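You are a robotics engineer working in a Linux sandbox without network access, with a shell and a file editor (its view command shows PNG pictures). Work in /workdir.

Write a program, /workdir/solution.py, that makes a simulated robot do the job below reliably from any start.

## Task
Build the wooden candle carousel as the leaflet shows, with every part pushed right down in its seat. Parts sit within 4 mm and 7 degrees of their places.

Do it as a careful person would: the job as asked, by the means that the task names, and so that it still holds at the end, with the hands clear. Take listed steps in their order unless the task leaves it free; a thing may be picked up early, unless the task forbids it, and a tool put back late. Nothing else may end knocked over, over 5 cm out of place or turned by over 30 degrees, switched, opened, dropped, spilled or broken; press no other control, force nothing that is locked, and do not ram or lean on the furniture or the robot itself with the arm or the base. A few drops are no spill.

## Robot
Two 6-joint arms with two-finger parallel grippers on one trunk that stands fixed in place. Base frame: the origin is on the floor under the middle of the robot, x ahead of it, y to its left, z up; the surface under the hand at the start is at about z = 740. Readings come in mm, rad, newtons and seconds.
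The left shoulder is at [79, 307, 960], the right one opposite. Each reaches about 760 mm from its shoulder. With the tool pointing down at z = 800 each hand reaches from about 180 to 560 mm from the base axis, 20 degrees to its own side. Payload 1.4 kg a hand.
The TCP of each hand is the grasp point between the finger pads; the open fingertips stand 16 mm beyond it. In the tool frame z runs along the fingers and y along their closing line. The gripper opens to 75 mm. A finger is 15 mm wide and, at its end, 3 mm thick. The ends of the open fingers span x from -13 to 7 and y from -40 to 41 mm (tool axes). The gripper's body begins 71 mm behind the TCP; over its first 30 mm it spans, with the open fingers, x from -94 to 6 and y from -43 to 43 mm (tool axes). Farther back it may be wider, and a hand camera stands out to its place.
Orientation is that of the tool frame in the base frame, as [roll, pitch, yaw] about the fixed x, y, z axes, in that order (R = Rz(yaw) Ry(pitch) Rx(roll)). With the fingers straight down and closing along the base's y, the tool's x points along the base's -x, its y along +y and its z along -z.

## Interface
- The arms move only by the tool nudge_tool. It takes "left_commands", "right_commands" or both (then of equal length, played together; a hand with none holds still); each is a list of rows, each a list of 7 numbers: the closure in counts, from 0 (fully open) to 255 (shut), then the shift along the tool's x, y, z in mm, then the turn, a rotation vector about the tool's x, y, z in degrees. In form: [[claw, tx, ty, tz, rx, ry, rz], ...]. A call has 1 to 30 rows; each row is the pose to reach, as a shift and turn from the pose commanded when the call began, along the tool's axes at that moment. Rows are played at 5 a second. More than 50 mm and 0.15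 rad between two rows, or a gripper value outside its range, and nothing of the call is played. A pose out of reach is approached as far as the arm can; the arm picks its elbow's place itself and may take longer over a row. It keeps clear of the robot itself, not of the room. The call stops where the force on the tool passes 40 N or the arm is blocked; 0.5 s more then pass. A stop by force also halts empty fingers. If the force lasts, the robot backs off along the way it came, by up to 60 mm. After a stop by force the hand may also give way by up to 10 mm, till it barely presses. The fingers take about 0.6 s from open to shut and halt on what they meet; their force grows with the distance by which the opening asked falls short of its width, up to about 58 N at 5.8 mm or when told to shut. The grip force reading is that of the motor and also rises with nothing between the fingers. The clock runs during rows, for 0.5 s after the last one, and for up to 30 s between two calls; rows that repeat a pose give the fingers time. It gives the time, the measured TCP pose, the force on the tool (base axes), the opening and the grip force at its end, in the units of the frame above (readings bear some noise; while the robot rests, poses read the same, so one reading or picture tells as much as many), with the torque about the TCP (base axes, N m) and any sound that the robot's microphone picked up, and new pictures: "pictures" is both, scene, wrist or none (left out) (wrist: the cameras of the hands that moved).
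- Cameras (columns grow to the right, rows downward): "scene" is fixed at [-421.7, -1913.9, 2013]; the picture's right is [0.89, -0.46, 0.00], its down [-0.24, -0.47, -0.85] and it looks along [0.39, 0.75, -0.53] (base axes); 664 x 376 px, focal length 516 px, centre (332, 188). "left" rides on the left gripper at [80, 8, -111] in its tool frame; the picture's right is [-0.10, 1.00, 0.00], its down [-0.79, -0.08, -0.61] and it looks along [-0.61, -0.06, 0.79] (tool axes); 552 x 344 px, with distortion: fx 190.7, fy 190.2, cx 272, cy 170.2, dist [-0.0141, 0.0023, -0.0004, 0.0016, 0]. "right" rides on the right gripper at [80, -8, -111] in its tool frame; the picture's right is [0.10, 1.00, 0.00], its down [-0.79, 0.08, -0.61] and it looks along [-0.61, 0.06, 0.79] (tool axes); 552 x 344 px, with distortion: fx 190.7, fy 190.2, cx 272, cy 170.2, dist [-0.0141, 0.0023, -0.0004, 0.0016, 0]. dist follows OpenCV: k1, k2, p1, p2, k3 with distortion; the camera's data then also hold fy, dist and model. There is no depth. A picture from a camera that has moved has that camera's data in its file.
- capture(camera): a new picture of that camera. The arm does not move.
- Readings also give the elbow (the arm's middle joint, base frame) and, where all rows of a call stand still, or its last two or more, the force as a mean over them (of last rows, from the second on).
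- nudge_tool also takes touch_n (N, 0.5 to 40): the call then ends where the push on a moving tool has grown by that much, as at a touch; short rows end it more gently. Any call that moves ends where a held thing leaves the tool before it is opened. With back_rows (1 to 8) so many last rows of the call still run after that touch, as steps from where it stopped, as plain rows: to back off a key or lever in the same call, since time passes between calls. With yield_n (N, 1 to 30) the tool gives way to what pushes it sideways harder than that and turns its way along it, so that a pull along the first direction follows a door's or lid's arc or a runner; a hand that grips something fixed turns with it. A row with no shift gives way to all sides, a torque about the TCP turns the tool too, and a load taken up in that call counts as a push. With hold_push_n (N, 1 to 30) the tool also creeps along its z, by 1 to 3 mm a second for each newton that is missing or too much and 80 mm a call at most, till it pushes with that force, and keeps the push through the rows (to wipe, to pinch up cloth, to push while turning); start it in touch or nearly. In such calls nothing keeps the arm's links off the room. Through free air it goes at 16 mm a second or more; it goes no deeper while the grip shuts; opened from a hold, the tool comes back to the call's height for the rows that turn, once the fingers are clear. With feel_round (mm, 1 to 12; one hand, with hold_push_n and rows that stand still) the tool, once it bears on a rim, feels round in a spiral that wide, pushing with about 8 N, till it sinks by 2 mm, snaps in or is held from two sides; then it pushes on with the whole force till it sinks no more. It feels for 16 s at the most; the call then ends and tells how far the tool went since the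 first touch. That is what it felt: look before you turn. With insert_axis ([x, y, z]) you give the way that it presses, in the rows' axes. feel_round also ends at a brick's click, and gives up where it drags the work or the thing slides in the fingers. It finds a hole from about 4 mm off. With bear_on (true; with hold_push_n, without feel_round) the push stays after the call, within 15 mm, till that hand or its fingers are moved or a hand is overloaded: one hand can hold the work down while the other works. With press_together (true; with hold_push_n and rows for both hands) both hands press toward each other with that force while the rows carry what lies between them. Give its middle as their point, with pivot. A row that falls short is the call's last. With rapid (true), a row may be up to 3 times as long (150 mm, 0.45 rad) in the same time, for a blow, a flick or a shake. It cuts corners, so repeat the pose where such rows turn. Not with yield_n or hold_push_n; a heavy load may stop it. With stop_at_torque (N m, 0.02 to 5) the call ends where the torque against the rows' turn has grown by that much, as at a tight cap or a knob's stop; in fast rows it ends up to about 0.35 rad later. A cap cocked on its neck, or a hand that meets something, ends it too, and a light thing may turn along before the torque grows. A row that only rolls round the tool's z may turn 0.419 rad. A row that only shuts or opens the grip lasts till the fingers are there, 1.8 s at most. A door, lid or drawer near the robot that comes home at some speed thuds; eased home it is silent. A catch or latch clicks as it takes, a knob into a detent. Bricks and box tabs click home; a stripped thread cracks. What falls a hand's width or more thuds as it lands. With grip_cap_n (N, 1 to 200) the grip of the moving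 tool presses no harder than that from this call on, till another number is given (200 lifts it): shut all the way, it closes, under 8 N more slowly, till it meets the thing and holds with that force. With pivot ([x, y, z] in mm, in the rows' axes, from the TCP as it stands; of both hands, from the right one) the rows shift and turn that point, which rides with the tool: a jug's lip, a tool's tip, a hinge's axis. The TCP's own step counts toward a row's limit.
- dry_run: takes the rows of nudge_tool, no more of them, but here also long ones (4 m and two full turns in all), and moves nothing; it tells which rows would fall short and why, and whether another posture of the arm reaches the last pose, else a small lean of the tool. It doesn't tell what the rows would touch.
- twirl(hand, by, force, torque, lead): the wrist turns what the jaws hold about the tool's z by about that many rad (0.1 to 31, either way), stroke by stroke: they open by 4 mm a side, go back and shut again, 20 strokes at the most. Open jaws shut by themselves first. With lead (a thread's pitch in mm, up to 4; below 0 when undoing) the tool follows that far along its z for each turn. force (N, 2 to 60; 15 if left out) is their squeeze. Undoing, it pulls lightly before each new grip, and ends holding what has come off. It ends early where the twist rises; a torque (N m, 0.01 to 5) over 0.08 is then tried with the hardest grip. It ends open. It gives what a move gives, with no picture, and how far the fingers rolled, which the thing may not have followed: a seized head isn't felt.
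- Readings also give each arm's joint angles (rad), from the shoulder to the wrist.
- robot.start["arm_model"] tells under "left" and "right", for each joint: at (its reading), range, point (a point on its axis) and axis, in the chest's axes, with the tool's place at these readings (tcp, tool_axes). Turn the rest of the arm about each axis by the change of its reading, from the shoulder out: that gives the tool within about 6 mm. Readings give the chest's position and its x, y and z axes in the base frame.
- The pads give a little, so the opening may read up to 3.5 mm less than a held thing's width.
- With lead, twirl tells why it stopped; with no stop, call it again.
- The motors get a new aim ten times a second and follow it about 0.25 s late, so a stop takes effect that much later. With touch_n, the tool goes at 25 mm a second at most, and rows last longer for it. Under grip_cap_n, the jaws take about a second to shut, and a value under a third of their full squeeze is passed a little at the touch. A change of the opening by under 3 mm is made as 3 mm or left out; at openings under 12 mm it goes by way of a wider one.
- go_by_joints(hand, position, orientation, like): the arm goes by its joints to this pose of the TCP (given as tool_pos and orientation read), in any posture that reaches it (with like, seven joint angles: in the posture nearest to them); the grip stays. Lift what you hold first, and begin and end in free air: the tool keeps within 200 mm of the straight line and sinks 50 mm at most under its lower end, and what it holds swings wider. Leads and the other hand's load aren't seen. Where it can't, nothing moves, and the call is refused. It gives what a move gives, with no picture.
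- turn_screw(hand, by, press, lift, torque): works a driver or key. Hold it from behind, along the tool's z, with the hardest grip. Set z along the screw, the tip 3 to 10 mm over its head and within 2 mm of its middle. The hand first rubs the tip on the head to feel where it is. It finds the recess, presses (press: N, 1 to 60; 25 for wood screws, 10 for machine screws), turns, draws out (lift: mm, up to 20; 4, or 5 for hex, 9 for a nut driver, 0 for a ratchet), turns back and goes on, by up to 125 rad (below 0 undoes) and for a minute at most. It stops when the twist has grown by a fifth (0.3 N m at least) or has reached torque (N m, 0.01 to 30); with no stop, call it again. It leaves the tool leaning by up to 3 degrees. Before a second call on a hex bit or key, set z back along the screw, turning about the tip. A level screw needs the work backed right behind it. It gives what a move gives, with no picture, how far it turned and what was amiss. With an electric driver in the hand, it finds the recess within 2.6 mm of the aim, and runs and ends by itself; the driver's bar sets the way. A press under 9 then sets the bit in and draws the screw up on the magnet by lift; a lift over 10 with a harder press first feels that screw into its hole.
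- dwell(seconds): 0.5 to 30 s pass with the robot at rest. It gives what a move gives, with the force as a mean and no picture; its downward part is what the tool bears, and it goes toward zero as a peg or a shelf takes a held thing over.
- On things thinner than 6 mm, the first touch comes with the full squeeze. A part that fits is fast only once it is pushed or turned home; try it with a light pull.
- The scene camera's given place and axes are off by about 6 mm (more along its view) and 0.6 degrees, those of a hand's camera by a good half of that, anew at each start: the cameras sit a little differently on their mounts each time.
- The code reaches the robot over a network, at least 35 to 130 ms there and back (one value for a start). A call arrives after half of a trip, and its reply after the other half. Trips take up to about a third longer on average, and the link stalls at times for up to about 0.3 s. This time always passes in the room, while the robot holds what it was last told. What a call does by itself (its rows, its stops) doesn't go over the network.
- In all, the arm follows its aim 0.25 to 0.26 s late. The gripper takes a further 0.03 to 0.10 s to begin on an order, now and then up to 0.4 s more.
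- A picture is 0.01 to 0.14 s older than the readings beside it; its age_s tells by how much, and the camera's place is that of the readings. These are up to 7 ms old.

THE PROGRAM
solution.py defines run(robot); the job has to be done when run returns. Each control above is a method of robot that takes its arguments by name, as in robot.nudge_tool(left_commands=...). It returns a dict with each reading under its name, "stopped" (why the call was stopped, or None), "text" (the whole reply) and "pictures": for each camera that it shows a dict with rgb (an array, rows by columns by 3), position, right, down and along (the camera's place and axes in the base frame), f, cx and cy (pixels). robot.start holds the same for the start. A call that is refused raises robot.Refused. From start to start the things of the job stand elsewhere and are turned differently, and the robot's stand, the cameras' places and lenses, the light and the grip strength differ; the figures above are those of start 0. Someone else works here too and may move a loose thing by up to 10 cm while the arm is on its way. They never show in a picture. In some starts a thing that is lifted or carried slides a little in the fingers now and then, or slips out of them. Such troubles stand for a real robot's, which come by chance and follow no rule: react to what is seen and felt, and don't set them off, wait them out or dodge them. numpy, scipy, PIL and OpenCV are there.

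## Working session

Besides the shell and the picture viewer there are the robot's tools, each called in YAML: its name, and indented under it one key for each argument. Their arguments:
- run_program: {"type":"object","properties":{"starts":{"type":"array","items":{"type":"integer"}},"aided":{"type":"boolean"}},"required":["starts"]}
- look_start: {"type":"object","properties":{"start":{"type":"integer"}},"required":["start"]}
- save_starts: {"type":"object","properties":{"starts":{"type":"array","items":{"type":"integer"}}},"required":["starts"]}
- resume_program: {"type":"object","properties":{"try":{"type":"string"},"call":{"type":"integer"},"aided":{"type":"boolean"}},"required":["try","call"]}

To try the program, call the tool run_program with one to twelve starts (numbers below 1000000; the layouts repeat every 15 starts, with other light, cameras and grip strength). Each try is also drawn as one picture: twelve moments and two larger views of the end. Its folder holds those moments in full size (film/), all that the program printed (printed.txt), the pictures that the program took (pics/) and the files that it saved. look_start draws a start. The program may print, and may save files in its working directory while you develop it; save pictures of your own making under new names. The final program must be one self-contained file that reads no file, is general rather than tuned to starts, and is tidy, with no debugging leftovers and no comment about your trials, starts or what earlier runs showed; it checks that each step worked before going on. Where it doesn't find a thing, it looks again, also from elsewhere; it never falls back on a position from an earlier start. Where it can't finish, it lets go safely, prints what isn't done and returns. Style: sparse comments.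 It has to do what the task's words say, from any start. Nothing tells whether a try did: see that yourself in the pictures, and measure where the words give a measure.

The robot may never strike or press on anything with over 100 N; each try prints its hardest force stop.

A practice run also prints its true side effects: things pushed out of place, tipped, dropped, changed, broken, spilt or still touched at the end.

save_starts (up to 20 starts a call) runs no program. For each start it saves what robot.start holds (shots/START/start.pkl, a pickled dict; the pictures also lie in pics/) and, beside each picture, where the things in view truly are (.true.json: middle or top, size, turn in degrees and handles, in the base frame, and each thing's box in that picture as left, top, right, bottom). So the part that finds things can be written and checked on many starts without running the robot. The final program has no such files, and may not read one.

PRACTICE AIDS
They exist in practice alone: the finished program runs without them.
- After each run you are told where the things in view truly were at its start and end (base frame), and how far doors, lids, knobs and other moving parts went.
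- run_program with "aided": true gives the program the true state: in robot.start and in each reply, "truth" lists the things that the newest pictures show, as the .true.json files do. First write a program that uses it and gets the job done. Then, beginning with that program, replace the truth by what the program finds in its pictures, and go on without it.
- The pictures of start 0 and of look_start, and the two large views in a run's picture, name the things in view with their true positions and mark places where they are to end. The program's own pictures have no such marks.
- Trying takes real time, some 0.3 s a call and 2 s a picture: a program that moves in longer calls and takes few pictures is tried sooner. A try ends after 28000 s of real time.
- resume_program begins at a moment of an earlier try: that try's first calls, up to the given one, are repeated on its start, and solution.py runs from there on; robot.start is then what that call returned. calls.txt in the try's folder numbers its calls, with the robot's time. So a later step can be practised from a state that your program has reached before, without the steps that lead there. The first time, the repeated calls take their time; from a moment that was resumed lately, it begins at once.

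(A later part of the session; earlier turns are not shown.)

```bash
cd /workdir && cat src/75_seat.py
```

```text
# ---------------------------------------------------------------- seating

TRIES = 1.2 * np.array([(0, 0), (0, 0), (-1, 0), (1, 0), (0, 1), (0, -1), (-2, 0), (2, 0)])


def towards(A, B, count):
    return list(moved(A, np.linspace(0, 1, count + 1)[1:, None] * offset(B, A)))


class Unfit(Trouble):
    """The thing can't be seated as it lies in the hand."""


class Fitting:
    """Brings the thing in one hand into a seat, while the other hand's camera watches from the side."""

    def __init__(self, job, thing, step, seat):
        self.job, self.world, self.thing, self.arm, self.step, self.seat = job, job.world, thing, thing.holder, step, seat
        self.holder, = job.mounted(step.holder)
        self.tip = TIPS.get(thing.part, ORIGIN)

    def goal(self, above=0.0):
        return shifted(self.holder.place @ self.seat, UP * above)

    def tool(self, place):
        return place @ inv(self.thing.local)

    def post_lookout(self, place):
        poses = self.tool(np.array([place, self.goal(), self.goal(self.step.lift)]))
        sights = apply(self.goal(4), (self.step.mouths[:, None] + 7 * ring(1, 1)).reshape(-1, 3))
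        screens = [t.body for t in self.world.things if t.seat is not None]
        self.job.post_lookout(self.arm, np.r_[poses, poses[1:2] @ BACK], sights, screens)
        self.watch()

    def look(self):
        views = [arm.view() for arm in (self.arm.other, self.arm) if arm is self.arm or not is_parked(arm)]
        guides = [t for part in self.step.guides for t in self.job.mounted(part) if t is not self.thing]
        return self.job.see(views, [self.thing, *guides])

    def watch(self):
        if self.job.has_lost(self.arm):
            raise Trouble("the thing has left the hand")
        scores = self.look()
        if scores.get(self.thing, 1) < 0.15 or scores.get(self.holder, 1) < self.holder.least:
            raise Trouble("the thing or its holder isn't where it should be")

    def ease_and_watch(self):
        self.arm.relax()
        self.world.loosen(self.thing, 0.4 * IN_HAND, sway(self.thing)[1])
        self.watch()

    def press(self, places, forces):
        """Leads the thing through these places, pushing with these forces."""
        places, forces = np.array([*places, places[-1]]), np.array([*forces, forces[-1]])
        Q, slack = self.arm.solve(self.tool(places), 2)
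        if slack.min() < 0:
            raise Trouble("out of reach")
        self.arm.follow(Q, (apply(places, self.tip), forces))

    def tried_off(self, k):
        side = unit(self.arm.place[:3, 1] * [1, 1, 0])
        return TRIES[k] @ [np.cross(side, UP), side]

    def line_up(self, point, mouth):
        """Holds a point of the thing just over a mouth, which is a pose that each look corrects."""
        arm, thing = self.arm, self.thing
        for look in range(4):
            T, before = shifted(mouth(), UP * 5) @ pose(-point), apply(thing.place, point)
            if not look or norm(offset(T, thing.place) * [0.005, 0.005, 0.003, 1, 1, 1]) > 0.045:
                arm.move(arm.line(self.tool(T), 8))
            arm.home_in(apply(thing.local, point), mouth()[:3, 3], 4, 0.4)
            #D self.where("   homed", mouth() @ pose(-point), point)
            if look == 3 or look and norm((apply(thing.place, point) - before) * [1, 1, 0.3]) < 2:
                return
            self.watch()
            #D self.where("   seen", mouth() @ pose(-point), point)

    def has_entered(self, point, mouth):
        """Looks whether a point of the thing has sunk into a mouth. If not, lifts it again."""
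        self.ease_and_watch()
        #D self.where("   entered?", mouth() @ pose(-point), point)
        sunk_by = mouth()[:3, 3] - apply(self.thing.place, point)
        if sunk_by[2] > 3 and norm(sunk_by[:2]) < 8:
            return True
        self.arm.move(self.arm.line(shifted(self.arm.place, UP * max(6 + sunk_by[2], 3)), 4))
        return False

    def slip_in(self):
        """Leans a peg so that its edge dips into the hole, slides it to the wall and stands it up."""
        arm, thing, (angle, lead, push) = self.arm, self.thing, PEGS[self.thing.part]

        def leaning(way, shift, by):
            return moved(self.goal(self.step.depth), np.r_[shift, np.cross(UP, way) * by])

        side = unit(self.tool(self.goal())[:3, 1] * [1, 1, 0])
        T = self.tool(np.array([leaning(s * side, UP * z - s * side * lead, angle) for s in (1, -1) for z in (5, -2)]))
        Q, slack = arm.solve(T)
        room = Room(self.world, arm)
        merit = np.min([room.fingers(T, arm.opening) + 4, room.body(T), room.links(Q), 100 * slack], 0).reshape(2, 2).min(1)
        way = side * (1, -1)[merit.argmax()]
        angle *= 0.6 if merit.max() < 3 else 1
        self.post_lookout(leaning(way, UP * 5, angle))
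        for k in range(len(TRIES)):
            self.line_up(ORIGIN, lambda: leaning(way, self.tried_off(k) - way * lead, angle))
            level = self.goal(self.step.depth)[2, 3]
            if arm.feel_down(thing.local[:3, 3], level - np.array([1, 3, 5])):
                off = self.tried_off(k) + UP * np.clip(thing.place[2, 3] - level, -3, 1)
                touching, dipped, upright, inside = (leaning(way, off + shift, by) for shift, by in (
                    (-way * lead, angle), (0.5 * way - 0.5 * UP, angle), (-2.5 * UP, 0), (-6.5 * UP, 0)))
                #D self.where("   touch", leaning(way, -way * lead, angle))
                self.press(towards(touching, dipped, 4), [0.18 * j * way - UP * push for j in range(1, 5)])
                #D self.where("   slid", leaning(way, ORIGIN, angle))
                self.press(towards(dipped, upright, 6) + towards(upright, inside, 2),
                           [0.12 * max(5 - j, 0) * way - UP * push for j in range(8)])
            if self.has_entered(ORIGIN, lambda: self.goal(self.step.depth)):
                return
        raise Trouble("the hole wasn't found")

    def peck(self, point, mouth):
        """Lowers a point of the thing into a mouth; where it doesn't sink, tries round about."""
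        arm, thing = self.arm, self.thing
        for k in range(len(TRIES)):
            self.line_up(point, lambda: shifted(mouth(), self.tried_off(k)))
            level = mouth()[2, 3]
            for depth in (3, 7):
                arm.lower(apply(thing.local, point), level - depth, 3)
                #D self.where("   sunk", mouth() @ pose(-point), point)
            if -4.5 < apply(thing.place, point)[2] - level < -1.8:
                self.press([shifted(thing.place, -UP * 2.5)], [-UP * 2.5])
                #D self.where("   pushed", mouth() @ pose(-point), point)
            if self.has_entered(point, mouth):
                return
        raise Trouble("the hole wasn't found")

    def span_pillars(self):
        """Brings the crossbar, which is on the spindle, over the peg near the hand and then over the far one."""
        end = np.sign(inv(self.thing.local)[0, 3])
        pillars = sorted(self.job.mounted(PILLAR), key=lambda t: norm(t.middle - apply(self.thing.place, 78 * end * EX)))

        def on_peg(k):
            tip = apply(pillars[k].place, UP * 151)
            along = unit((tip - pillars[1 - k].place[:3, 3]) * [1, 1, 0]) * end * (-1) ** k
            return pose(tip, np.array([along, np.cross(UP, along), UP]).T) @ turn(EY, end * 11 / 156)

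        self.peck(78 * end * EX, lambda: on_peg(0))
        self.peck(-78 * end * EX, lambda: on_peg(1))

    def enter(self):
        part = self.thing.part
        if part in PEGS:
            self.slip_in()
        else:
            self.post_lookout(self.goal(self.step.depth + 5))
            if part is VANE:
                self.peck(self.tip, self.goal)
            else:
                spindle, = self.job.mounted(SPINDLE)
                self.peck(ORIGIN, lambda: pose(apply(spindle.place, UP * 189), self.goal()[:3, :3]))
        if part is CROSSBAR:
            self.span_pillars()
        if part in PEGS or part is VANE:
            self.world.loosen(self.holder, [0, 0, 0, 0, 0, 0.1 * (self.holder.part in WHEELS)])
            self.world.pin(self.thing, self.holder, self.seat, [0.7, 0.7, 999, 99, 99, 99])

    def push_home(self):
        """Brings a thing that has entered its seat right down."""
        arm, thing, step = self.arm, self.thing, self.step
        if thing.place[2, 3] > self.goal(30)[2, 3]:
            arm.move(arm.line(self.tool(self.goal(6)), 8))
        for k in range(3):
            down = self.goal(-1.5)
            count = int(abs(thing.place[2, 3] - down[2, 3]) / 4) + 1
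            rock = [moved(down, np.r_[0, 0, 0, 0.025 * k * d]) for d in (EX, EY, -EX, -EY)] * bool(k)
            self.press(towards(thing.place, down, count) + rock + [down] * 2,
                       [-UP * (1.5 + k)] * count + [-UP * step.push * (1 + 0.4 * k)] * (2 + len(rock)))
            #D self.where("   pressed", self.goal())
            self.ease_and_watch()
            #D self.where("   eased", self.goal())
            proud = thing.place[2, 3] - self.goal()[2, 3]
            if proud < 1.7 + 0.4 * k:
                return
        if proud > step.depth - 3:
            raise Trouble("it didn't go in")

    def release(self):
        """Lets go and sees whether the thing sits right."""
        job, world, thing = self.job, self.world, self.thing
        world.hand_over(thing, self.holder)
        world.loosen(thing, [0.7, 0.7, 1, 0.02, 0.02, 0.03 * bool(thing.part.turns)])
        thing.seat = min(job.free_seats(self.step), key=lambda k: norm((self.step.seats[k] - self.seat)[:3, 3]))
        thing.releases += 1
        job.let_go(self.arm, opening_for(thing.width))
        if self.look().get(thing, 1) < 0.3 and job.look_for(thing, []) and thing.seat is None:
            raise Trouble("it has left its seat")
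        #D self.where("  released", self.goal())
        if not sits_in(thing, self.goal(), 2 + 0.5 * thing.releases):
            thing.seat = None
            raise Trouble("it doesn't sit right")
        play = 0.4 + 0.6 * np.array(SWAY.get(thing.part, [0] * 6)[:3])
        world.pin(thing, self.holder, self.seat, np.r_[play, 0.02, 0.02, 0.05 if thing.part is VANE else 99])


def sits_in(thing, seat, slack):
    """Whether the thing stands in this seat, and is proud of it by no more than slack."""
    L = inv(seat) @ thing.place
    twisted = L[0, 0] < 0.97 if thing.part is VANE else abs(L[0, 0]) < 0.99 and thing.part is CROSSBAR
    return norm(L[:2, 3]) < (9 if seat[2, 3] > TABLE + 100 else 6) and -4 < L[2, 3] < slack and L[2, 2] > 0.985 and not twisted


class Fitter(Handler):
    """Knows the seats, and which of them are taken."""

    def mounted(self, part):
        return [t for t in self.world.all(part) if t.seat is not None or part is BASE]

    def free_seats(self, step):
        return [k for k in range(len(step.seats)) if all(t.seat != k for t in self.mounted(step.part))]

    def open_seats(self, step):
        """All ways in which a part could sit in a free seat, in its holder's frame, and their costs. Far seats come first."""
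        holder, = self.mounted(step.holder)
        free = np.array([step.seats[k] for k in self.free_seats(step)])
        near = -(holder.place @ free)[:, 0, 3] * (step.holder is BASE)
        return (free[:, None] @ step.turns).reshape(-1, 4, 4), np.repeat((near - near.min()) / 12, len(step.turns))

    def entered_seat(self, thing, step):
        """The free seat that the thing has entered, if any."""
        holder, = self.mounted(step.holder)
        for k in self.free_seats(step):
            if sits_in(thing, holder.place @ step.seats[k], {CROSSBAR: 16.6}.get(step.part, step.depth) - 3):
                turns = step.seats[k] @ step.turns
                return turns[np.argmax((holder.place @ turns)[:, :3, 0] @ thing.place[:3, 0])]

    def seat(self, thing, step):
        """Brings the thing in a hand to the seat that suits its grip best, pushes it home and lets go."""
        arm, (holder,) = thing.holder, self.mounted(step.holder)
        seat = self.entered_seat(thing, step)
        if seat is None:
            self.get_clear(arm)
            seats, cost = self.open_seats(step)
            cost = cost + self.goal_costs(arm, thing, holder.place @ seats, step)
            if not np.isfinite(cost).any():
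                raise Unfit
            fitting = Fitting(self, thing, step, seats[cost.argmin()])
            #D note("seat", thing.part.name, fitting.goal()[:3, 3], round(cost.min(), 1))
            self.approach(arm, fitting.tool(fitting.goal(step.lift)), fitting.goal()[:3, 3])
            if self.goal_costs(arm, thing, fitting.goal()[None], step, 0.02)[0] == np.inf:
                raise Trouble("the seat doesn't suit the grip any more")
            self.travel(arm, fitting.tool(fitting.goal(step.lift)))
            fitting.enter()
        else:
            fitting = Fitting(self, thing, step, seat)
            #D note("seat", thing.part.name, fitting.goal()[:3, 3], "engaged")
            fitting.post_lookout(thing.place)
        fitting.push_home()
        fitting.release()
```

```bash
cd /workdir && cat src/80_job.py
```

```text
# ---------------------------------------------------------------- the job

GOOD, FAIR = 5, 9
PATIENCE = 20


class Job(Fitter):
    """Works through the leaflet."""

    def __init__(self, robot):
        arms = [Arm(robot, side) for side in SIDES]
        arms[0].other, arms[1].other = arms[::-1]
        super().__init__(arms, None)
        self.effort, self.given_up, self.settled = collections.Counter(), set(), False

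    def start(self):
        views = survey(self.arms)
        for arm in self.arms:
            arm.cast = colour_cast([view for view in views if view.chain is arm])
        self.world = World(self.arms, calibrate(self.arms, views))
        self.take_stock(views)

    def loose(self, part):
        return [t for t in self.world.all(part) if t.seat is None]

    def burdens(self, thing):
        """The loose things that lie on this one."""
        raised = inv(shifted(thing.place, np.outer([5, 12, 20, 30], UP)))
        return [t for t in self.world.things if t is not thing and t.seat is None and t.part not in (BASE, RACK, BOARD)
                and norm(t.middle - thing.middle) < t.part.radius + thing.part.radius + 30
                and thing.part.gap(apply(raised @ t.place, coarse(t.part, 2.5))).min() < 0]

    def any_way_round(self, step):
        """The part's seats for every turn of the turntable or hub that holds it."""
        base, = self.mounted(BASE)
        if step.holder is BASE:
            seats, cost = self.open_seats(step) if self.free_seats(step) else (step.seats[0] @ step.turns, np.zeros(len(step.turns)))
            return base.place @ seats, cost
        wheel = STEP_OF[step.holder]
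        goals = ((base.place @ wheel.seats[0] @ wheel.turns[::2] @ step.seats[0])[:, None] @ step.turns[::2]).reshape(-1, 4, 4)
        return goals, np.zeros(len(goals))

    def best_of(self, things, planner, enough):
        """The cheapest plan for one of the things."""
        best = Plan(), None
        for thing in things:
            best = min(best, (planner(thing), thing), key=lambda b: b[0].cost + (b[1].failures * 1.5 if b[1] else 0))
            if best[0].cost < enough:
                break
        return best

    def direct(self, step, things, goals, cost, ignored=()):
        return self.best_of(things, lambda t: carry_plan(self.rooms([t, *ignored]), t, goals, cost, step), GOOD - 1)

    def indirect(self, step, things, ignored=()):
        goals, cost = self.any_way_round(step)
        riders = self.mounted(step.part) if step.holder is not BASE else []
        return self.best_of(things, lambda t: fetch_plan(self.rooms([t, *ignored]), self.rooms([t, *ignored, *riders]), t, goals, cost), 12)

    def fetch(self, plan, thing):
        thing.failures += 0.5
        self.take(plan, thing)
        self.set_down(plan.arm, thing, plan)

    def clear_away(self, things):
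        for thing in things:
            plan, _ = self.indirect(STEP_OF[thing.part], [thing])
            if plan.arm:
                return self.fetch(plan, thing) or True

    def advance(self, step):
        """Does the next thing that brings a part of this step nearer to its seat."""
        holder, = self.mounted(step.holder)
        loose = self.loose(step.part)
        for thing in loose:
            if self.entered_seat(thing, step) is not None:
                plan = carry_plan(self.rooms([thing]), thing, thing.place[None], 0)
                if plan.arm:
                    self.take(plan, thing, 0)
                    return self.seat(thing, step)
        free = sorted((t for t in loose if not self.burdens(t)), key=lambda t: t.failures + t.middle[0] / 500)
        if not free and self.clear_away(self.burdens(loose[0])):
            return
        free = free or loose
        seats, cost = self.open_seats(step)
        plan, thing = self.direct(step, free, holder.place @ seats, cost)
        #D note("direct", show(plan, thing))
        riders = self.mounted(step.part) if step.holder is not BASE else []
        if plan.cost > GOOD and step.holder is not BASE:
            spun, _ = self.direct(step, free, *self.any_way_round(step), riders)
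            #D note("spun", show(spun, _))
            if spun.cost < min(plan.cost - 2, FAIR):
                bearing = [np.arctan2(*(inv(holder.place) @ T)[1::-1, 3]) for T in [spun.goal, *holder.place @ seats]]
                angle = min(wrap(bearing[0] - np.array(bearing[1:])), key=abs)
                if abs(angle) > 0.15:
                    return self.spin(holder, holder if step.holder is HUB else self.mounted(SPINDLE)[0], angle)
        if plan.cost > FAIR + 4 * (thing.failures if thing else 0):
            detour, other = self.indirect(step, free)
            #D note("fetch", show(detour, other))
            if detour.arm and detour.cost < plan.cost + 8:
                return self.fetch(detour, other)
        if plan.arm:
            thing.failures += 1
            self.take(plan, thing)
            return self.seat(thing, step)
        self.make_room(step, free)

    def make_room(self, step, things):
        """Where no grasp suits: looks closer, drags one of the things nearer or clears a neighbour away."""
        for thing in things:
            if not thing.studied:
                return self.study(thing)
        for thing in things:
            cost, *plan = self.drag_plan(thing)
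            if cost < np.inf:
                return self.drag(thing, *plan)
        others = [t for t in self.world.things if t.seat is None and t.part in STEP_OF and t is not things[0]]
        others = sorted(others, key=lambda t: norm(t.middle - things[0].middle))[:4]
        if not self.clear_away([t for t in others if self.indirect(step, things[:1], [t])[0].arm] or others[:2]):
            raise Trouble("no grasp")

    def recover(self, step, trouble):
        """Gets both arms clear, and deals with what a hand holds or has lost."""
        for arm in self.arms:
            arm.sync()
        for arm in self.arms:
            thing = self.held(arm)
            if thing is None:
                if arm.claw == 255 and arm.opening > 2:
                    self.let_go(arm, opening_for(arm.opening))
                self.get_clear(arm)
            elif self.has_lost(arm) or self.see([arm.view()], [thing]).get(thing, 1) < 0.15 and arm.opening < 2.5:
                self.world.put(thing, shifted(thing.place, UP * (TABLE + 10 - thing.middle[2])), ON_TABLE)
                self.get_clear(arm)
                self.look_for(thing, [], reach=220, fallen=True)
            elif isinstance(trouble, Unfit) or thing.retries > 2 or not step or thing.part is not step.part or not self.mounted(BASE):
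                thing.retries = 0
                self.get_clear(arm)
                self.set_down(arm, thing)
            else:
                thing.retries += 1
                self.seat(thing, step)

    def next_step(self):
        """The first step that isn't done and can be."""
        for step in STEPS:
            if step.part.name not in self.given_up and self.free_seats(step):
                if all(part is step.part or part is BASE or not self.free_seats(STEP_OF[part]) for part in step.guides):
                    return step

    def inspect(self):
        """Looks from two sides whether all that was seated is still there."""
        for base in self.mounted(BASE):
            for arm in self.arms:
                T = self.viewpoint(arm, base.middle + UP * 90, 0, TABLE + 200)
                if T is not None:
                    self.travel(arm, T)
                    self.check(arm, base.middle)

    def build(self):
        trouble = None
        while True:
            step = self.next_step()
            stage = step and (step.part.name, len(self.free_seats(step)))
            self.effort[stage] += 1
            if self.effort[stage] > PATIENCE:
                if step is None:
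                    return
                self.given_up.add(step.part.name)
                continue
            try:
                if trouble or any(map(self.held, self.arms)):
                    last, trouble = trouble, None
                    self.recover(step, last)
                elif step is None:
                    self.inspect()
                    if self.next_step() is None:
                        return
                elif not self.mounted(BASE) or not self.loose(step.part):
                    self.effort[stage] += 4
                    self.search_table()
                elif step.part is SPINDLE and self.effort[stage] < 8 and not self.settled:
                    self.draw_near(*self.mounted(BASE))
                    self.settled = True
                else:
                    self.advance(step)
            except (Trouble, Stopped, ValueError) as error:
                #D note("TROUBLE", repr(error) if not isinstance(error, ValueError) else traceback.format_exc())
                trouble = error
            #D self.checkpoint()

    def put_down_anywhere(self, arm):
        """Lowers what the hand holds until it is about to touch, and lets go."""
        thing = self.held(arm)
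        Q, slack = arm.solve(shifted(arm.place, np.outer(np.arange(0, 400, 4), -UP)))
        free = np.cumprod((self.room(arm).gaps(Q, arm.opening, thing) > 0) & (slack > 0.01)).sum()
        if free:
            arm.move(list(Q[:free]))
        self.world.hand_over(thing, None)
        self.let_go(arm, opening_for(thing.width))

    def finish(self):
        """Takes the hands clear and tells what isn't done."""
        for arm in self.arms * 2:
            with contextlib.suppress(Trouble, Stopped):
                if self.held(arm):
                    self.put_down_anywhere(arm)
                self.get_clear(arm)
                self.park(arm)
        missing = [f"{step.part.name} ({len(self.free_seats(step))})" for step in STEPS if self.free_seats(step)]
        print("Not done: " + ", ".join(missing) if missing else "The carousel is built.")


def run(robot):
    job = Job(robot)
    try:
        job.start()
    except Stopped as error:
        return print("Nothing is done: the arms can't look over the table:", error)
    try:
        job.build()
    finally:
        job.finish()
```

```bash
cd /workdir && cat src/45_room.py src/50_grasps.py src/55_plan.py
```

```text
# ---------------------------------------------------------------- free room

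def ball(centre, radius):
    return Round([(0.6 * radius, -radius), (radius, -0.4 * radius), (radius, 0.4 * radius), (0.6 * radius, radius)]).corners + centre


BODY = Shape([box((-95, 6.5), (-43, 43), (-92, -62)), box((-97, -60), (-25, 25), (-111, -90)),
              Round([(30, -205), (30, -90)], at=(-45, 0)), box((-20, 70), (-12, 12), (-129, -119)), Block(CAMERA.corners[:8])])
BODY_TIPS = np.concatenate([CAMERA.corners[:8], PALM.corners[:8], ring(30, 20) * 30 + [-45, 0, -205]])
FINGERTIPS = np.array([(6.5, 0, 16), (-5, 0, 16), (-13, 0, 2), (-32, 0, -18)])
CHEST = Shape([box((-60, 160), (-440, 440), (700, 872)), box((-60, 30), (-70, 70), (872, 1400))]
              + [Round([(58, 872), (58, 990), (30, 1025)], at=(60, y)) for y in (-300, 300)])


def links(arm, Q):
    """The arm between its elbow and its hand as rods: two ends and a radius."""
    P, axes, T = arm.frames(Q)
    across = axes[..., 3, :] * 15
    return [(P[..., 2, :], P[..., 3, :], 45), (P[..., 3, :] - across, P[..., 3, :] + across, 42),
            (P[..., 3, :], apply(T, arm.wrist) + axes[..., 4, :] * -65, 38)]


def parked(arm):
    return arm.ik(pose([290, 510 * arm.sign, 1040]) @ aimed(0.7 * arm.sign, 0.3))[0]


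def is_parked(arm):
    return norm(arm.q - parked(arm)) < 0.12


@functools.lru_cache(12)
def arm_cloud(arm, posture):
    """Points that lie well around the arm."""
    q = np.array(posture)
    rods = links(arm, q) + [(*arm.frames(q)[0][1:3], 50)] + [(*apply(arm.fk(q), [[x, 0, -120], [0, 0, -20]]), 45) for x in (-60, 70)]
    return thinned(np.concatenate([ball(p, r + 25) for a, b, r in rods for p in between(a, b, 25)]), 20)


def near_box(P, corners, margin):
    return P[((P > corners.min(0) - margin) & (P < corners.max(0) + margin)).all(1)]


def least_gap(shape, T, P, opening=None):
    """For each place of the shape, the least gap to the points. With opening, of a pair of fingers."""
    least = np.full(len(T), FAR)
    P = near_box(P, T[:, :3, 3], norm(shape.middle) + shape.radius + FAR + OPEN / 2) if len(T) else P
    for k in range(0, len(T), 16):
        some = T[k:k + 16]
        centres = apply(some, shape.middle * [1, opening is None, 1])
        half = 0 if opening is None else np.broadcast_to(opening, len(T))[k:k + 16, None] / 2
        near = near_box(P, centres, shape.radius + FAR + np.max(half))
        if len(near):
            back = inv(some).astype(np.float32)
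            X = near @ back[:, :3, :3].swapaxes(1, 2) + back[:, None, :3, 3]
            if opening is not None:
                X[..., 1] = abs(X[..., 1]) - half
            least[k:k + 16] = shape.gap(X).min(1)
    return least


class Room:
    """What an arm has to keep clear of, as points. The other arm is parked, or in each of the given postures."""

    def __init__(self, world, arm, but=(), spacing=2.5, postures=None):
        self.arm, self.span, self.clutter = arm, world.span, cKDTree(world.clutter)
        bodies = [t.body for t in world.things if t not in but and t.holder is not arm]
        clouds = [arm_cloud(arm.other, tuple(q.round(2))) for q in ([parked(arm.other)] if postures is None else postures)]
        self.points = np.concatenate([apply(T, coarse(shape, spacing)) for shape, T in bodies]
                                     + [world.clutter, *clouds]).astype(np.float32)
        self.tall = cKDTree(thinned(self.points[self.points[:, 2] > TABLE + 15], 12))

    def around(self, centre, radius):
        nearby = copy.copy(self)
        nearby.points = self.points[norm(self.points - centre) < radius]
        return nearby

    @staticmethod
    def fingertips(T, opening):
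        """How high the fingers stay over the table."""
        return T[:, 2, 3] + (T[:, 2, :3] @ FINGERTIPS.T).min(-1) - abs(T[:, 2, 1]) * (opening / 2 + 3) - TABLE

    def fingers(self, T, opening, table=True):
        return np.minimum(least_gap(FINGER, T, self.points, opening), self.fingertips(T, opening) if table else FAR)

    def body(self, T):
        tips = apply(T, BODY_TIPS)
        return np.min([least_gap(BODY, T, self.points), tips[..., 2].min(-1) - TABLE, CHEST.distance(tips).min(-1)], 0)

    def links(self, Q):
        rods = links(self.arm, Q)
        P = [(a + t * (b - a), r) for (a, b, r), count in zip(rods, (7, 2, 3)) for t in np.linspace(0, 1, count)]
        P, radius = np.array([p for p, _ in P]), np.array([r for _, r in P])[:, None]
        gaps = np.minimum(self.tall.query(P, distance_upper_bound=45 + FAR)[0], P[..., 2] - TABLE)
        gaps[-3:] = np.minimum(gaps[-3:], CHEST.distance(P[-3:]))
        return (gaps - radius).min(0)

    def load(self, part, T):
        return np.minimum(least_gap(part, T, self.points), apply(T, part.corners)[..., 2].min(-1) - TABLE)

    def gaps(self, Q, opening, held=None):
        """The least gap of the arm, its hand and what it holds, at each of these motor angles."""
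        T = self.arm.hand(Q)
        gaps = [self.fingers(T, opening), self.body(T), self.links(Q)]
        return np.min(gaps + ([self.load(held.part, T @ held.local)] if held else []), 0)

    def way(self, start, goal, opening, held, margin):
        """Corners of a free way between two postures. Near its ends it may be as tight as they are."""
        arm, ends = self.arm, np.array([start, goal])
        tight, spots = self.gaps(ends, opening, held), arm.fk(ends)

        def free(a, b):
            Q = np.linspace(a, b, int(abs(b - a).max() / 0.03) + 2)
            for some in (Q[3::6], Q):
                if len(some):
                    T = arm.fk(some)
                    away = norm(offset(T[:, None], spots) * [1, 1, 1, 100, 100, 100])
                    need = np.minimum((np.minimum(tight - 2, 6) + 0.006 * margin * np.maximum(away - 30, 0)).min(1), margin)
                    if (T[:, 2, 3] > 1200).any() or (self.gaps(some, opening, held) < need).any():
                        return False
            return True

        if free(start, goal):
            return [start, goal]
        trees = [[start]], [[goal]]
        for k in range(160):
            grown, other = trees[k % 2], trees[1 - k % 2]
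            chain = grown[RANDOM.integers(len(grown)) if k > 12 else 0]
            far = arm.fk(chain[-1] + RANDOM.uniform(0, 0.1 + 0.6 * (k > 5)) * (other[0][0] - chain[-1]))
            inward = unit((arm.points[0] - far[:3, 3]) * [1, 1, 0])
            far = moved(far, np.r_[UP * RANDOM.uniform(30, 200) + inward * RANDOM.uniform(0, 120) * (k % 4 > 1), 0, 0, 0]
                        + RANDOM.normal(size=6) * [1, 1, 0, 0.01, 0.01, 0.01] * min(k, 40))
            q, room = arm.ik(far)
            if room < 0.05 or not free(chain[-1], q):
                continue
            grown.append(chain + [q])
            for rest in sorted(other, key=lambda c: norm(c[-1] - q) + norm(np.diff(c, axis=0)).sum())[:3]:
                if free(q, rest[-1]):
                    corners = grown[-1] + rest[::-1]
                    return shortened(corners[::-1] if k % 2 else corners, free)
        return None


def shortened(corners, free):
    k = 1
    while k < len(corners) - 1:
        if free(corners[k - 1], corners[k + 1]):
            del corners[k]
        else:
            k += 1
    return corners


@functools.cache
def coarse(shape, spacing):
    return thinned(shape.surface, spacing * (1.6 if shape.radius > 95 else 1))

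# ---------------------------------------------------------------- grasps

BACK = pose([0, 0, -35])
RISE = 32
ALL_ROUND = np.arange(0, 360, 7.5)


def pinches(centres, closings, depths, cost=0.0, tilts=ALL_ROUND):
    """Tool poses with the pads at these depths on the centres, and their costs."""
    y = unit(closings)
    z = unit(np.cross(y, np.where(abs(y[:, 2:]) > 0.9, EX, UP)))
    frames = pose(R=np.stack([np.cross(y, z), y, z], -1))[:, None] @ turn(EY, (90 - np.array(tilts)) * DEG)
    G = np.array([pose(c) @ frames @ pose([(d - 8) / -6, 0, -d]) for d in depths for c in centres]).reshape(-1, 4, 4)
    return G, np.repeat(cost + 0.012 * np.maximum(np.array(depths) - 4, 0) ** 2, len(G) // len(depths))


def about(axis, first, rolls, leans=(0,)):
    """Both senses of the directions that first takes when it leans toward axis and rolls about it."""
    near = np.concatenate([rotation(np.outer(rolls, axis) * DEG) @ (first * np.cos(a * DEG) + axis * np.sin(a * DEG))
                           for a in leans])
    return np.r_[near, -near]


def rod(heights, depths, cost=0.0, leans=(0,), tilts=ALL_ROUND):
    return pinches(np.outer(heights, UP), about(UP, EY, range(0, 180, 15), leans), depths, cost, tilts)


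def bar(xs, z, closings, depths, cost=0.0):
    return pinches([(x, 0, z) for x in xs], closings, depths, cost)


def grasp_families(part):
    """The grasps that are fit for seating the part, and those that will only carry it."""
    square, askew = np.array([EY, -EY]), (-14, 14)
    if part is CROSSBAR:
        return ([bar((-58, -46, -34, -22, 22, 34, 46, 58), 8, square, (8, 10, 12))],
                [bar((-58, -30, 30, 58), 7, about(EX, EY, range(-20, 21, 10), (-12, 0, 12)), (7, 9, 11, 13), 1)])
    if part is VANE:
        return ([bar((13, 17), 7.5, square, (7, 10))],
                [bar((10, 20), 6.35, about(EX, EY, range(0, 180, 15), (-15, 0, 15)), (4, 9, 12), 1),
                 bar([60], 7.35, about(EX, BLADE[:3, 1], [0], (-10, 0, 10)), (12, 14), 3),
                 bar((60, 76), 7.35, about(EX, BLADE[:3, 2], [0]), (4, 10), 2)])
    if part is HUB:
        return [rod((22, 24), (10, 12))], [rod([33.4], (4, 10), 1, (-25, 0, 25)), rod([7.5], (9, 12), 1)]
    if part is TURNTABLE:
        return [rod((19, 21, 23), (8, 10, 12), tilts=(55.5, 57, 58.5, 60))], [rod((19, 22), (8, 11))]
    if part is TREE:
        return [rod([29.5], (5, 9)), rod([44], [11.5], 1.2)], [rod([28.5], (6, 11), 1.5, askew)]
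    if part is BASE:
        return [rod([29], (9, 11))], []
    heights = {SPINDLE: (110, 130, 150), PILLAR: (62, 78, 94), CANDLE: (38, 46, 54)}[part]
    return [rod(heights, (1, 7, 13))], [rod([part.middle[2]], (7, 13), 1.5, askew)]


def opening_for(width):
    return np.minimum(width + 18, OPEN)


def cheapest(cost, count, scatter=1.0):
    k = np.nonzero(np.isfinite(cost))[0]
    return k[np.argsort(cost[k] + scatter * RANDOM.normal(size=len(k)))[:count]]


def penalty(x, least, ample):
    return np.where(x < least, np.inf, 2 * (np.maximum(ample - x, 0) / (ample - least)) ** 2)


def stretch(arm, T, least):
    """What it would cost the arm to reach T, were there nothing but the table."""
    cost = np.full(T.shape[:-2], np.inf)
    k = (norm(T[..., :2, 3] - arm.points[0, :2]) < 790) & (T[..., 2, 2] < 0.3)
    k[k] = (T[k][:, 2, :3] @ BODY_TIPS.T).min(-1) + T[k][:, 2, 3] > TABLE + 5
    k[k] = arm.ik(T[k])[1] > least - 0.3
    q, slack = arm.solve(T[k])
    cost[k] = penalty(slack, least, 0.3) + 0.5 * (q[:, 4] - np.pi / 2) ** 2 + 0.15 * q[:, 5] ** 2
    return cost


def tightness(room, T, opening, grace):
    q, slack = room.arm.solve(T)
    cost = penalty(room.fingers(T, opening, False), 1 - grace, 6) + penalty(np.minimum(room.body(T), room.links(q)), 5 - grace, 20)
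    return np.where(slack < 0.032 - 0.004 * grace, np.inf, cost)


def crowding(room, T, opening, lift, grace=0.0):
    """What it costs to be at T between the things in the room, to back off from there and to rise by lift."""
    cost = np.where(room.fingertips(T, opening) < 1 - grace, np.inf, 0)
    for poses in (T, T @ BACK, shifted(T, UP * lift)):
        k = np.isfinite(cost)
        cost[k] = np.maximum(cost[k], tightness(room, poses[k], opening[k], grace))
    return cost


def arrival(room, step, goals, grasps, width, grace=0.0):
    """What it costs to bring a part to the goals: to seat it if a step is given, else to set it down."""
    T = goals @ grasps
    cost = crowding(room, T, opening_for(width), step.lift if step else 30, grace)
    k = np.isfinite(cost)
    if step and step.part in PEGS and k.any():
        lean = np.c_[np.zeros((k.sum(), 3)), np.cross(UP, unit(T[k, :3, 1] * [1, 1, 0])) * PEGS[step.part][0]]
        leaning = [moved(shifted(goals[k], UP * step.depth), s * lean) @ inv(goals[k]) @ T[k] for s in (1, -1)]
        cost[k] = np.maximum(cost[k], np.minimum(*(tightness(room, L, width[k], grace) for L in leaning)))
    return cost


@functools.cache
class Grasps:
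    """All grasps of a part, as tool poses in its frame."""

    def __init__(self, part):
        exact, rough = grasp_families(part)
        self.part = part
        self.poses, self.cost = (np.concatenate(c) for c in zip(*exact, *rough))
        self.exact = np.arange(len(self.cost)) < sum(len(cost) for _, cost in exact)
        self.width = np.full(len(self.cost), np.nan)

    def squeeze(self, k):
        """Centres the jaws on the part, measures their width and rules out grasps that bear badly."""
        points = np.r_[self.part.surface, self.part.edges[:, :3]].astype(np.float32)
        k = k[np.isnan(self.width[k])]
        for some in np.array_split(np.sort(k), len(k) // 64 + 1) if len(k) else ():
            G = self.poses[some]
            x, y, z = np.moveaxis(apply(inv(G), near_box(points, G[:, :3, 3], 60)), -1, 0)
            outside = np.max([x - 6.5, z - 16, 0.8 * (np.minimum(-5 + 0.57 * (z - 16), -13 + 0.95 * (z - 2)) - x)], 0)
            pad = (outside < -2) & (z > -18)
            firm, touched = (np.stack([np.where(on, s * y, -99).max(1) for s in (1, -1)], -1) for on in (pad, outside < 1.2))
            bearing = np.stack([pad & (s * y > firm[:, j, None] - 0.8) for j, s in enumerate((1, -1))])
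            low, high = (np.stack([np.where(bearing, s * u, -99).max(2) * s for u in (x, z)], -1) for s in (-1, 1))
            askew = norm(np.maximum(low.max(0) - high.min(0), 0))
            G, width = G @ pose(np.outer(firm @ [0.5, -0.5], EY)), firm.sum(1)
            good = ((touched - firm).max(1) < 1.8) & (width > 2) & (width < OPEN - 10) & (askew < np.minimum(0.3 * width + 1, 6))
            if self.part is HUB:
                good &= (width < 20) | (width > 57)  # by the knob or by the disc, not by both
            good &= least_gap(BODY, G, coarse(self.part, 5)) > 6
            for depth in (0, -12, -24):
                good[good] = least_gap(FINGER, G[good] @ pose([0, 0, depth]), coarse(self.part, 2.5),
                                       opening_for(width[good])) > 2.5
            self.poses[some], self.width[some], self.cost[some] = G, width, np.where(good, self.cost[some], np.inf)

    def at(self, room, place, exact, lift):
        """The grasps with which the arm can take the part from this place, and their costs."""
        T = place @ self.poses
        cost = np.where((self.exact | (not exact)) & (room.fingertips(T, 20) > 0), self.cost, np.inf)
        cost[np.isfinite(cost)] += stretch(room.arm, T[np.isfinite(cost)], 0.03)
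        k = cheapest(cost, 1500, 1.5)
        self.squeeze(k)
        k = k[np.isfinite(self.cost[k])][:700]
        cost = cost[k] + crowding(room.around(place[:3, 3], 380), place @ self.poses[k], opening_for(self.width[k]), lift)
        return k[np.isfinite(cost)], cost[np.isfinite(cost)]

    def pairs(self, room, k, cost, goals, goal_cost, step):
        """The costs of bringing the part to each goal with each of these grasps."""
        rough = cost[:, None] + goal_cost + stretch(room.arm, goals @ self.poses[k, None], 0.1 if step else 0.04)
        total, tried = np.full(rough.shape, np.inf), cheapest(rough.ravel(), 4000, 1.2)
        for some in np.split(tried, range(800, len(tried), 800)):
            i, j = np.divmod(some[np.argsort(some % len(goals))], len(goals))
            total[i, j] = rough[i, j] + arrival(room, step, goals[j], self.poses[k[i]], self.width[k[i]])
            if np.isfinite(total).sum() > 60:
                break
        return total

# ---------------------------------------------------------------- plans

@functools.cache
def mass_centre(part):
    P = RANDOM.uniform(part.corners.min(0), part.corners.max(0), (30000, 3))
    return P[part.distance(P) < 0].mean(0)


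def toppled(part, T):
    """Where the part comes to lie on the table when it is let go at T."""
    levers, up, speed = mass_centre(part) - part.corners, T[2, :3], 0
    for step in np.linspace(0.006, 0, 1200):
        lever = levers[np.argmax(levers @ up)]
        speed = 0.8 * speed + step * unit(lever - up * (lever @ up))
        up = unit(up - speed)
    up, foot = T[:3, :3] @ up, pose(apply(T, part.corners[np.argmax(levers @ T[2, :3])]))
    T = foot @ turn(unit(np.cross(up, UP)), np.arccos(min(up[2], 1))) @ inv(foot) @ T
    return shifted(T, UP * (TABLE - apply(T, part.corners)[:, 2].min()))


@functools.cache
def rests(part):
    """Good ways to set a part on the table: as it is let go, as it comes to lie, and a cost."""
    if part is VANE:
        return [(resting(part, ON_BLADE + t * (ON_SIDE - ON_BLADE), 3 * t), resting(part, ON_BLADE), 3 * t) for t in (0, 0.15, 0.3)]
    ups = [(UP, 0)] * (part not in (PILLAR, SPINDLE)) + [(LYING.get(part), 1)] * (part in LYING)
    return [(resting(part, up), resting(part, up), cost) for up, cost in ups]


def put_downs(thing):
    """The good ways, and that of letting the thing go as it is."""
    as_it_is = resting(thing.part, thing.place[2, :3])
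    lying = toppled(thing.part, as_it_is)
    return 3 * rests(thing.part) + [(shifted(as_it_is, UP * above), lying, 9 + above / 4) for above in (2, 10)]


class Plan:
    """One arm takes a thing with one grasp to one of some goals."""

    def __init__(self, arm=None, grasps=None, k=None, goal=None, index=None, cost=np.inf):
        self.arm, self.goal, self.index, self.cost = arm, goal, index, cost
        if arm:
            self.k, self.grasp, self.width = k, grasps.poses[k], grasps.width[k]


def carry_plan(rooms, thing, goals, goal_cost, step=None):
    """The best way to bring the thing to one of the goals in one go."""
    grasps, best = Grasps(thing.part), Plan()
    for room in rooms:
        if not (norm(goals[:, :2, 3] - room.arm.points[0, :2]) < 760).any():
            continue
        k, cost = grasps.at(room, thing.place, bool(step), RISE)
        cost = cost + (seating_cost(thing.part, grasps.poses[k]) if step else 0)
        some = cheapest(cost, max(40000 // len(goals), 60), 1.5)
        total = grasps.pairs(room, k[some], cost[some], goals, goal_cost, step)
        if total.size and total.min() < best.cost:
            i, j = np.unravel_index(total.argmin(), total.shape)
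            best = Plan(room.arm, grasps, k[some[i]], goals[j], j, total.min())
    return best


def seating_cost(part, G):
    """The hand's camera should see the end that goes in, and the grip should be near it."""
    tip = apply(inv(G), TIPS.get(part, np.zeros(3)))
    sight = np.arctan2(80 - tip[:, 0], 111 + tip[:, 2]) / DEG
    tilt = np.arctan2(-G[:, 2, 0], -G[:, 2, 2]) / DEG
    return 3 * ramp(-sight, -6, 2) + 0.012 * norm(tip) + ramp(abs(tilt - 42), 12, 45) * 2


def seating_grasps(room, part, goals, goal_cost):
    """Some of the best grasps with which the arm could take the part from the table and seat it, and their costs."""
    grasps, found = Grasps(part), []
    for _, lying, _ in rests(part)[:1 if part is VANE else 2]:
        T = lying @ grasps.poses
        handy = grasps.exact & (room.fingertips(T, 25) > 0.5) & (apply(T, BODY_TIPS)[..., 2].min(-1) > TABLE + 6)
        k = cheapest(np.where(handy, grasps.cost + seating_cost(part, grasps.poses), np.inf), 500, 2)
        grasps.squeeze(k)
        k = k[np.isfinite(grasps.cost[k])][:max(25000 // len(goals), 40)]
        cost = grasps.pairs(room, k, grasps.cost[k] + seating_cost(part, grasps.poses[k]), goals, goal_cost, STEP_OF[part]).min(1)
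        best = cheapest(cost, 32)
        found.append((k[best], cost[best]))
    return (np.concatenate(c) for c in zip(*found))


def floor_plan(room):
    """Points over which nothing should be put."""
    return thinned(room.points[room.points[:, 2] < TABLE + 130] * [1, 1, 0], 5) + UP * (TABLE + 8)


def free_spots(room, thing, count):
    """Random places on the table where the thing would lie clear of all others: as let go, as lying, cost."""
    part, ways = thing.part, put_downs(thing)
    way = RANDOM.integers(len(ways), size=count)
    spot = pose(np.c_[RANDOM.uniform(250, 620, count), np.sort(RANDOM.uniform(*room.span, count)), np.zeros(count)])
    spot = spot @ turn(UP, RANDOM.uniform(0, 2 * np.pi, count))
    let_go, lying, cost = (np.array(c)[way] for c in zip(*ways))
    roll = turn(UP, RANDOM.uniform(0, 2 * np.pi, count) * (not part.turns))
    let_go, lying = spot @ let_go @ roll, spot @ lying
    cost = cost + penalty(least_gap(part, lying, floor_plan(room)), 12, FAR)
    cost += penalty(room.clutter.query(apply(lying, part.middle))[0] - part.radius, 25, 60)
    k = np.isfinite(cost)
    return let_go[k], lying[k], cost[k]


def fetch_plan(rooms, seating_rooms, thing, goals, goal_cost):
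    """The best way to set the thing down where a grasp that can seat it will be at hand."""
    part, grasps = thing.part, Grasps(thing.part)
    let_go, lying, cost = free_spots(rooms[0], thing, 3500)
    onward = np.full(len(cost), 25.0)
    for room, seating_room in zip(rooms, seating_rooms):
        k, seating = seating_grasps(seating_room, part, goals, goal_cost)
        if len(k):
            T = lying[:, None] @ grasps.poses[k]
            total = seating + stretch(room.arm, T, 0.1)
            tried = np.argsort(total, 1)[:, :3]
            good = cheapest(np.take_along_axis(total, tried, 1)[:, -1], 400)
            for j in tried.T:
                good = np.sort(good)
                more = crowding(room, T[good, j[good]], opening_for(grasps.width[k[j[good]]]), RISE)
                onward[good] = np.minimum(onward[good], total[good, j[good]] + more)
            onward = np.minimum(onward, 12 + abs(norm(lying[:, :2, 3] - room.arm.points[0, :2]) - 340) / 25)
    cost = cost + onward + norm(lying[:, :3, 3] - thing.middle) / 400
    best = np.union1d(cheapest(cost, 250), cheapest(cost, 200, 10))
    plan = carry_plan(rooms, thing, let_go[best], cost[best])
    plan.lying = lying[best[plan.index]] if plan.arm else None
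    return plan
```

```bash
cd /workdir && cat dev/allk.sh dev/ks.sh dev/lg.sh dev/ed.py; W=150 sh dev/lg.sh 034:8 1520 1730 | head -90
```

```text
export OMP_NUM_THREADS=1 OPENBLAS_NUM_THREADS=1
echo ${@:-0 1 2 3 4 5 6 7 8 9 10 11 12 13 14} | tr ' ' '\n' | xargs -P2 -I{} sh -c 'timeout 900 python3 /workdir/dev/kinsim.py {} ${SEED:-0} 2>&1 | tr "\n" ";"; echo'
for n in $@; do echo "== $n"; grep -v "at grasp\|width\|in hand\|## ck" /tmp/k$n/log.txt | cut -c8-150 | awk '/TROUBLE|!!/{k=substr($0,1,12) p; if(c[k]++<1){print p; print}} /^fetch|^  spun|^drag|^base|Error|File/{if(d[$0]++<1)print} !/TROUBLE|!!/{p=$0}' | head -${M:-14}; done
# lg.sh run:start t0 t1 [grep -v pattern]
awk -v a=$2 -v b=$3 '$1>=a && $1<=b' /workdir/runs/$(echo $1 | sed 's/:/_start/')/log.txt | grep -v "${4:-home_in}" | sed 's/  */ /g; s/\[ /[/g; s/ \]/]/g' | cut -c1-${W:-150}
def sub(f,a,b,n=1):
    import glob
    f=glob.glob('/workdir/src/'+f+'*')[0]; s=open(f).read(); assert s.count(a)>=1,(f,a); assert n==0 or s.count(a)==n,(f,a,s.count(a)); open(f,'w').write(s.replace(a,b))
def cut(f,a,b,new):
    import glob
    f=glob.glob('/workdir/src/'+f+'*')[0]; s=open(f).read(); assert s.count(a)==1,(f,a,s.count(a)); i=s.index(a); j=s.index(b,i+len(a)) if b else len(s); open(f,'w').write(s[:i]+new+s[j:])
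1527.4 at grasp [-6.7 -1.9 7.2 0.4 1. 1.4]
1529.4 width 0.0 of 18.3
1533.0 TROUBLE Trouble('the fingers missed')
1533.0 ## ck 25 cpu 235 real 2869 rss 215 349
1534.5 ## ck 26 cpu 235 real 2871 rss 149 349
1534.5 direct none
1534.5 spun none
1534.5 fetch left c5.9 w3 at [74. -9. 2.] tilt 37->56 from [586. -32. 744.] to [606. -1. 754.]
1534.5 grasp vane left c5.9 w3 at [74. -9. 2.] tilt 37->56 from [586. -32. 744.] to [606. -1. 754.]
1550.3 see#197 v329 vane 0.53 vane 0.62
1551.8 see#198 v330 vane 0.76
1557.5 at grasp [-0.6 0.9 -0.5 0.2 0.4 -0.6]
1559.5 width 2.1 of 3.0
1561.1 see#199 v331 
1561.1 in hand [-0.2 0.6 0.3 0.7 0.6 -0.5] 2.1
1561.1 set down vane [606.3 -0.8 754.4] -3.3
1563.4 see#200 v332 
1571.3 see#201 v333 vane 0.32
1571.3 ## ck 27 cpu 239 real 2919 rss 247 349
1571.3 direct none
1571.3 spun none
1571.3 fetch right c15.7 w34 at [69. -4. 14.] tilt 30->30 from [617. -13. 730.] to [427. -478. 756.]
1571.3 grasp vane right c15.7 w34 at [69. -4. 14.] tilt 30->30 from [617. -13. 730.] to [427. -478. 756.]
1588.4 see#202 v334 vane 0.41
1588.4 TROUBLE Trouble("the grasp doesn't suit")
1588.4 ## ck 28 cpu 245 real 2937 rss 238 349
1590.1 ## ck 29 cpu 245 real 2939 rss 149 349
1590.1 direct none
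1590.1 spun none
1590.1 fetch left c6.9 w3 at [81. -8. 3.] tilt 49->61 from [631. 6. 721.] to [643. -53. 754.]
1590.1 grasp vane left c6.9 w3 at [81. -8. 3.] tilt 49->61 from [631. 6. 721.] to [643. -53. 754.]
1606.7 see#203 v335 vane 0.51
1606.7 TROUBLE Trouble("the grasp doesn't suit")
1606.7 ## ck 30 cpu 251 real 2959 rss 244 349
1608.4 ## ck 31 cpu 251 real 2960 rss 148 349
1608.4 direct none
1608.4 spun none
1608.4 fetch left c7.6 w3 at [82. -7. 3.] tilt 42->64 from [624. -11. 723.] to [652. -109. 754.]
1608.4 grasp vane left c7.6 w3 at [82. -7. 3.] tilt 42->64 from [624. -11. 723.] to [652. -109. 754.]
1616.6 see#204 v336 vane 0.47
1618.2 see#205 v337 vane 0.49
1618.2 TROUBLE Trouble("the grasp doesn't suit")
1618.2 ## ck 32 cpu 257 real 2976 rss 247 349
1619.8 ## ck 33 cpu 257 real 2977 rss 148 349
1619.8 direct none
1619.8 spun none
1619.8 fetch left c6.5 w3 at [78. -8. 2.] tilt 46->57 from [611. -16. 727.] to [637. 30. 754.]
1619.8 grasp vane left c6.5 w3 at [78. -8. 2.] tilt 46->57 from [611. -16. 727.] to [637. 30. 754.]
1627.8 see#206 v338 vane 0.49
1629.5 see#207 v339 vane 0.50
1640.0 at grasp [-0.1 0.1 0.2 0.3 0.1 0.]
1642.0 width 2.1 of 3.0
1643.5 see#208 v340 
1643.5 in hand [0.1 0.1 0.1 0.3 0.2 0.] 2.1
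1643.5 set down vane [637.4 30.4 754.4] -3.6
1645.7 see#209 v341 
1653.5 see#210 v342 vane 0.37
1653.5 ## ck 34 cpu 264 real 3031 rss 244 349
1653.5 direct none
1653.5 spun none
1653.5 fetch none
1674.5 see#211 v343,344 vane 0.81
1674.5 ## ck 35 cpu 270 real 3071 rss 249 349
1674.5 direct none
1674.5 spun none
1674.5 fetch right c7.9 w3 at [78. -8. 2.] tilt 35->57 from [691. -77. 743.] to [376. -439. 754.]
1674.5 grasp vane right c7.9 w3 at [78. -8. 2.] tilt 35->57 from [691. -77. 743.] to [376. -439. 754.]
1680.2 see#212 v345 vane 0.77
1681.9 see#213 v346 vane 0.82
1695.2 at grasp [-1.3 -1.4 0.5 0.9 0.5 -0.5]
1697.2 width 2.1 of 3.0
1698.7 see#214 v347 
1698.7 in hand [-1.1 -1. -0.6 1. 0.5 -0.7] 2.1
1698.7 set down vane [375.9 -438.9 754.4] -2.7
1705.5 see#215 v348 boar 0.63
1713.0 see#216 v349 vane 0.45
1713.0 look for vane [351.6 -423.4 742.2]
1721.7 see#217 v350 vane 0.38
1721.7 found 1 0.58 [444.1 -393.6 769.7]
1721.7 see#218 v350 vane 0.59
1721.7 TROUBLE Trouble('a thing had to be looked for')
1721.7 ## ck 36 cpu 278 real 3176 rss 241 349
1724.6 ## ck 37 cpu 279 real 3180 rss 150 349
1724.6 direct right c2.4 w9 at [21. 0. 17.] tilt 28->21 from [446. -436. 769.] to [317. -52. 928.]
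1724.6 grasp vane right c2.4 w9 at [21. 0. 17.] tilt 28->21 from [446. -436. 769.] to [317. -52. 928.]
1727.8 see#219 v351 boar 0.62 vane 0.25
1727.8 look for vane [453.4 -388.1 767.7]
1727.8 found 0 0.74 [344.5 -408.1 750.1]
1727.8 see#220 v351 vane 0.72
1727.8 TROUBLE Trouble('a thing had to be looked for')
```

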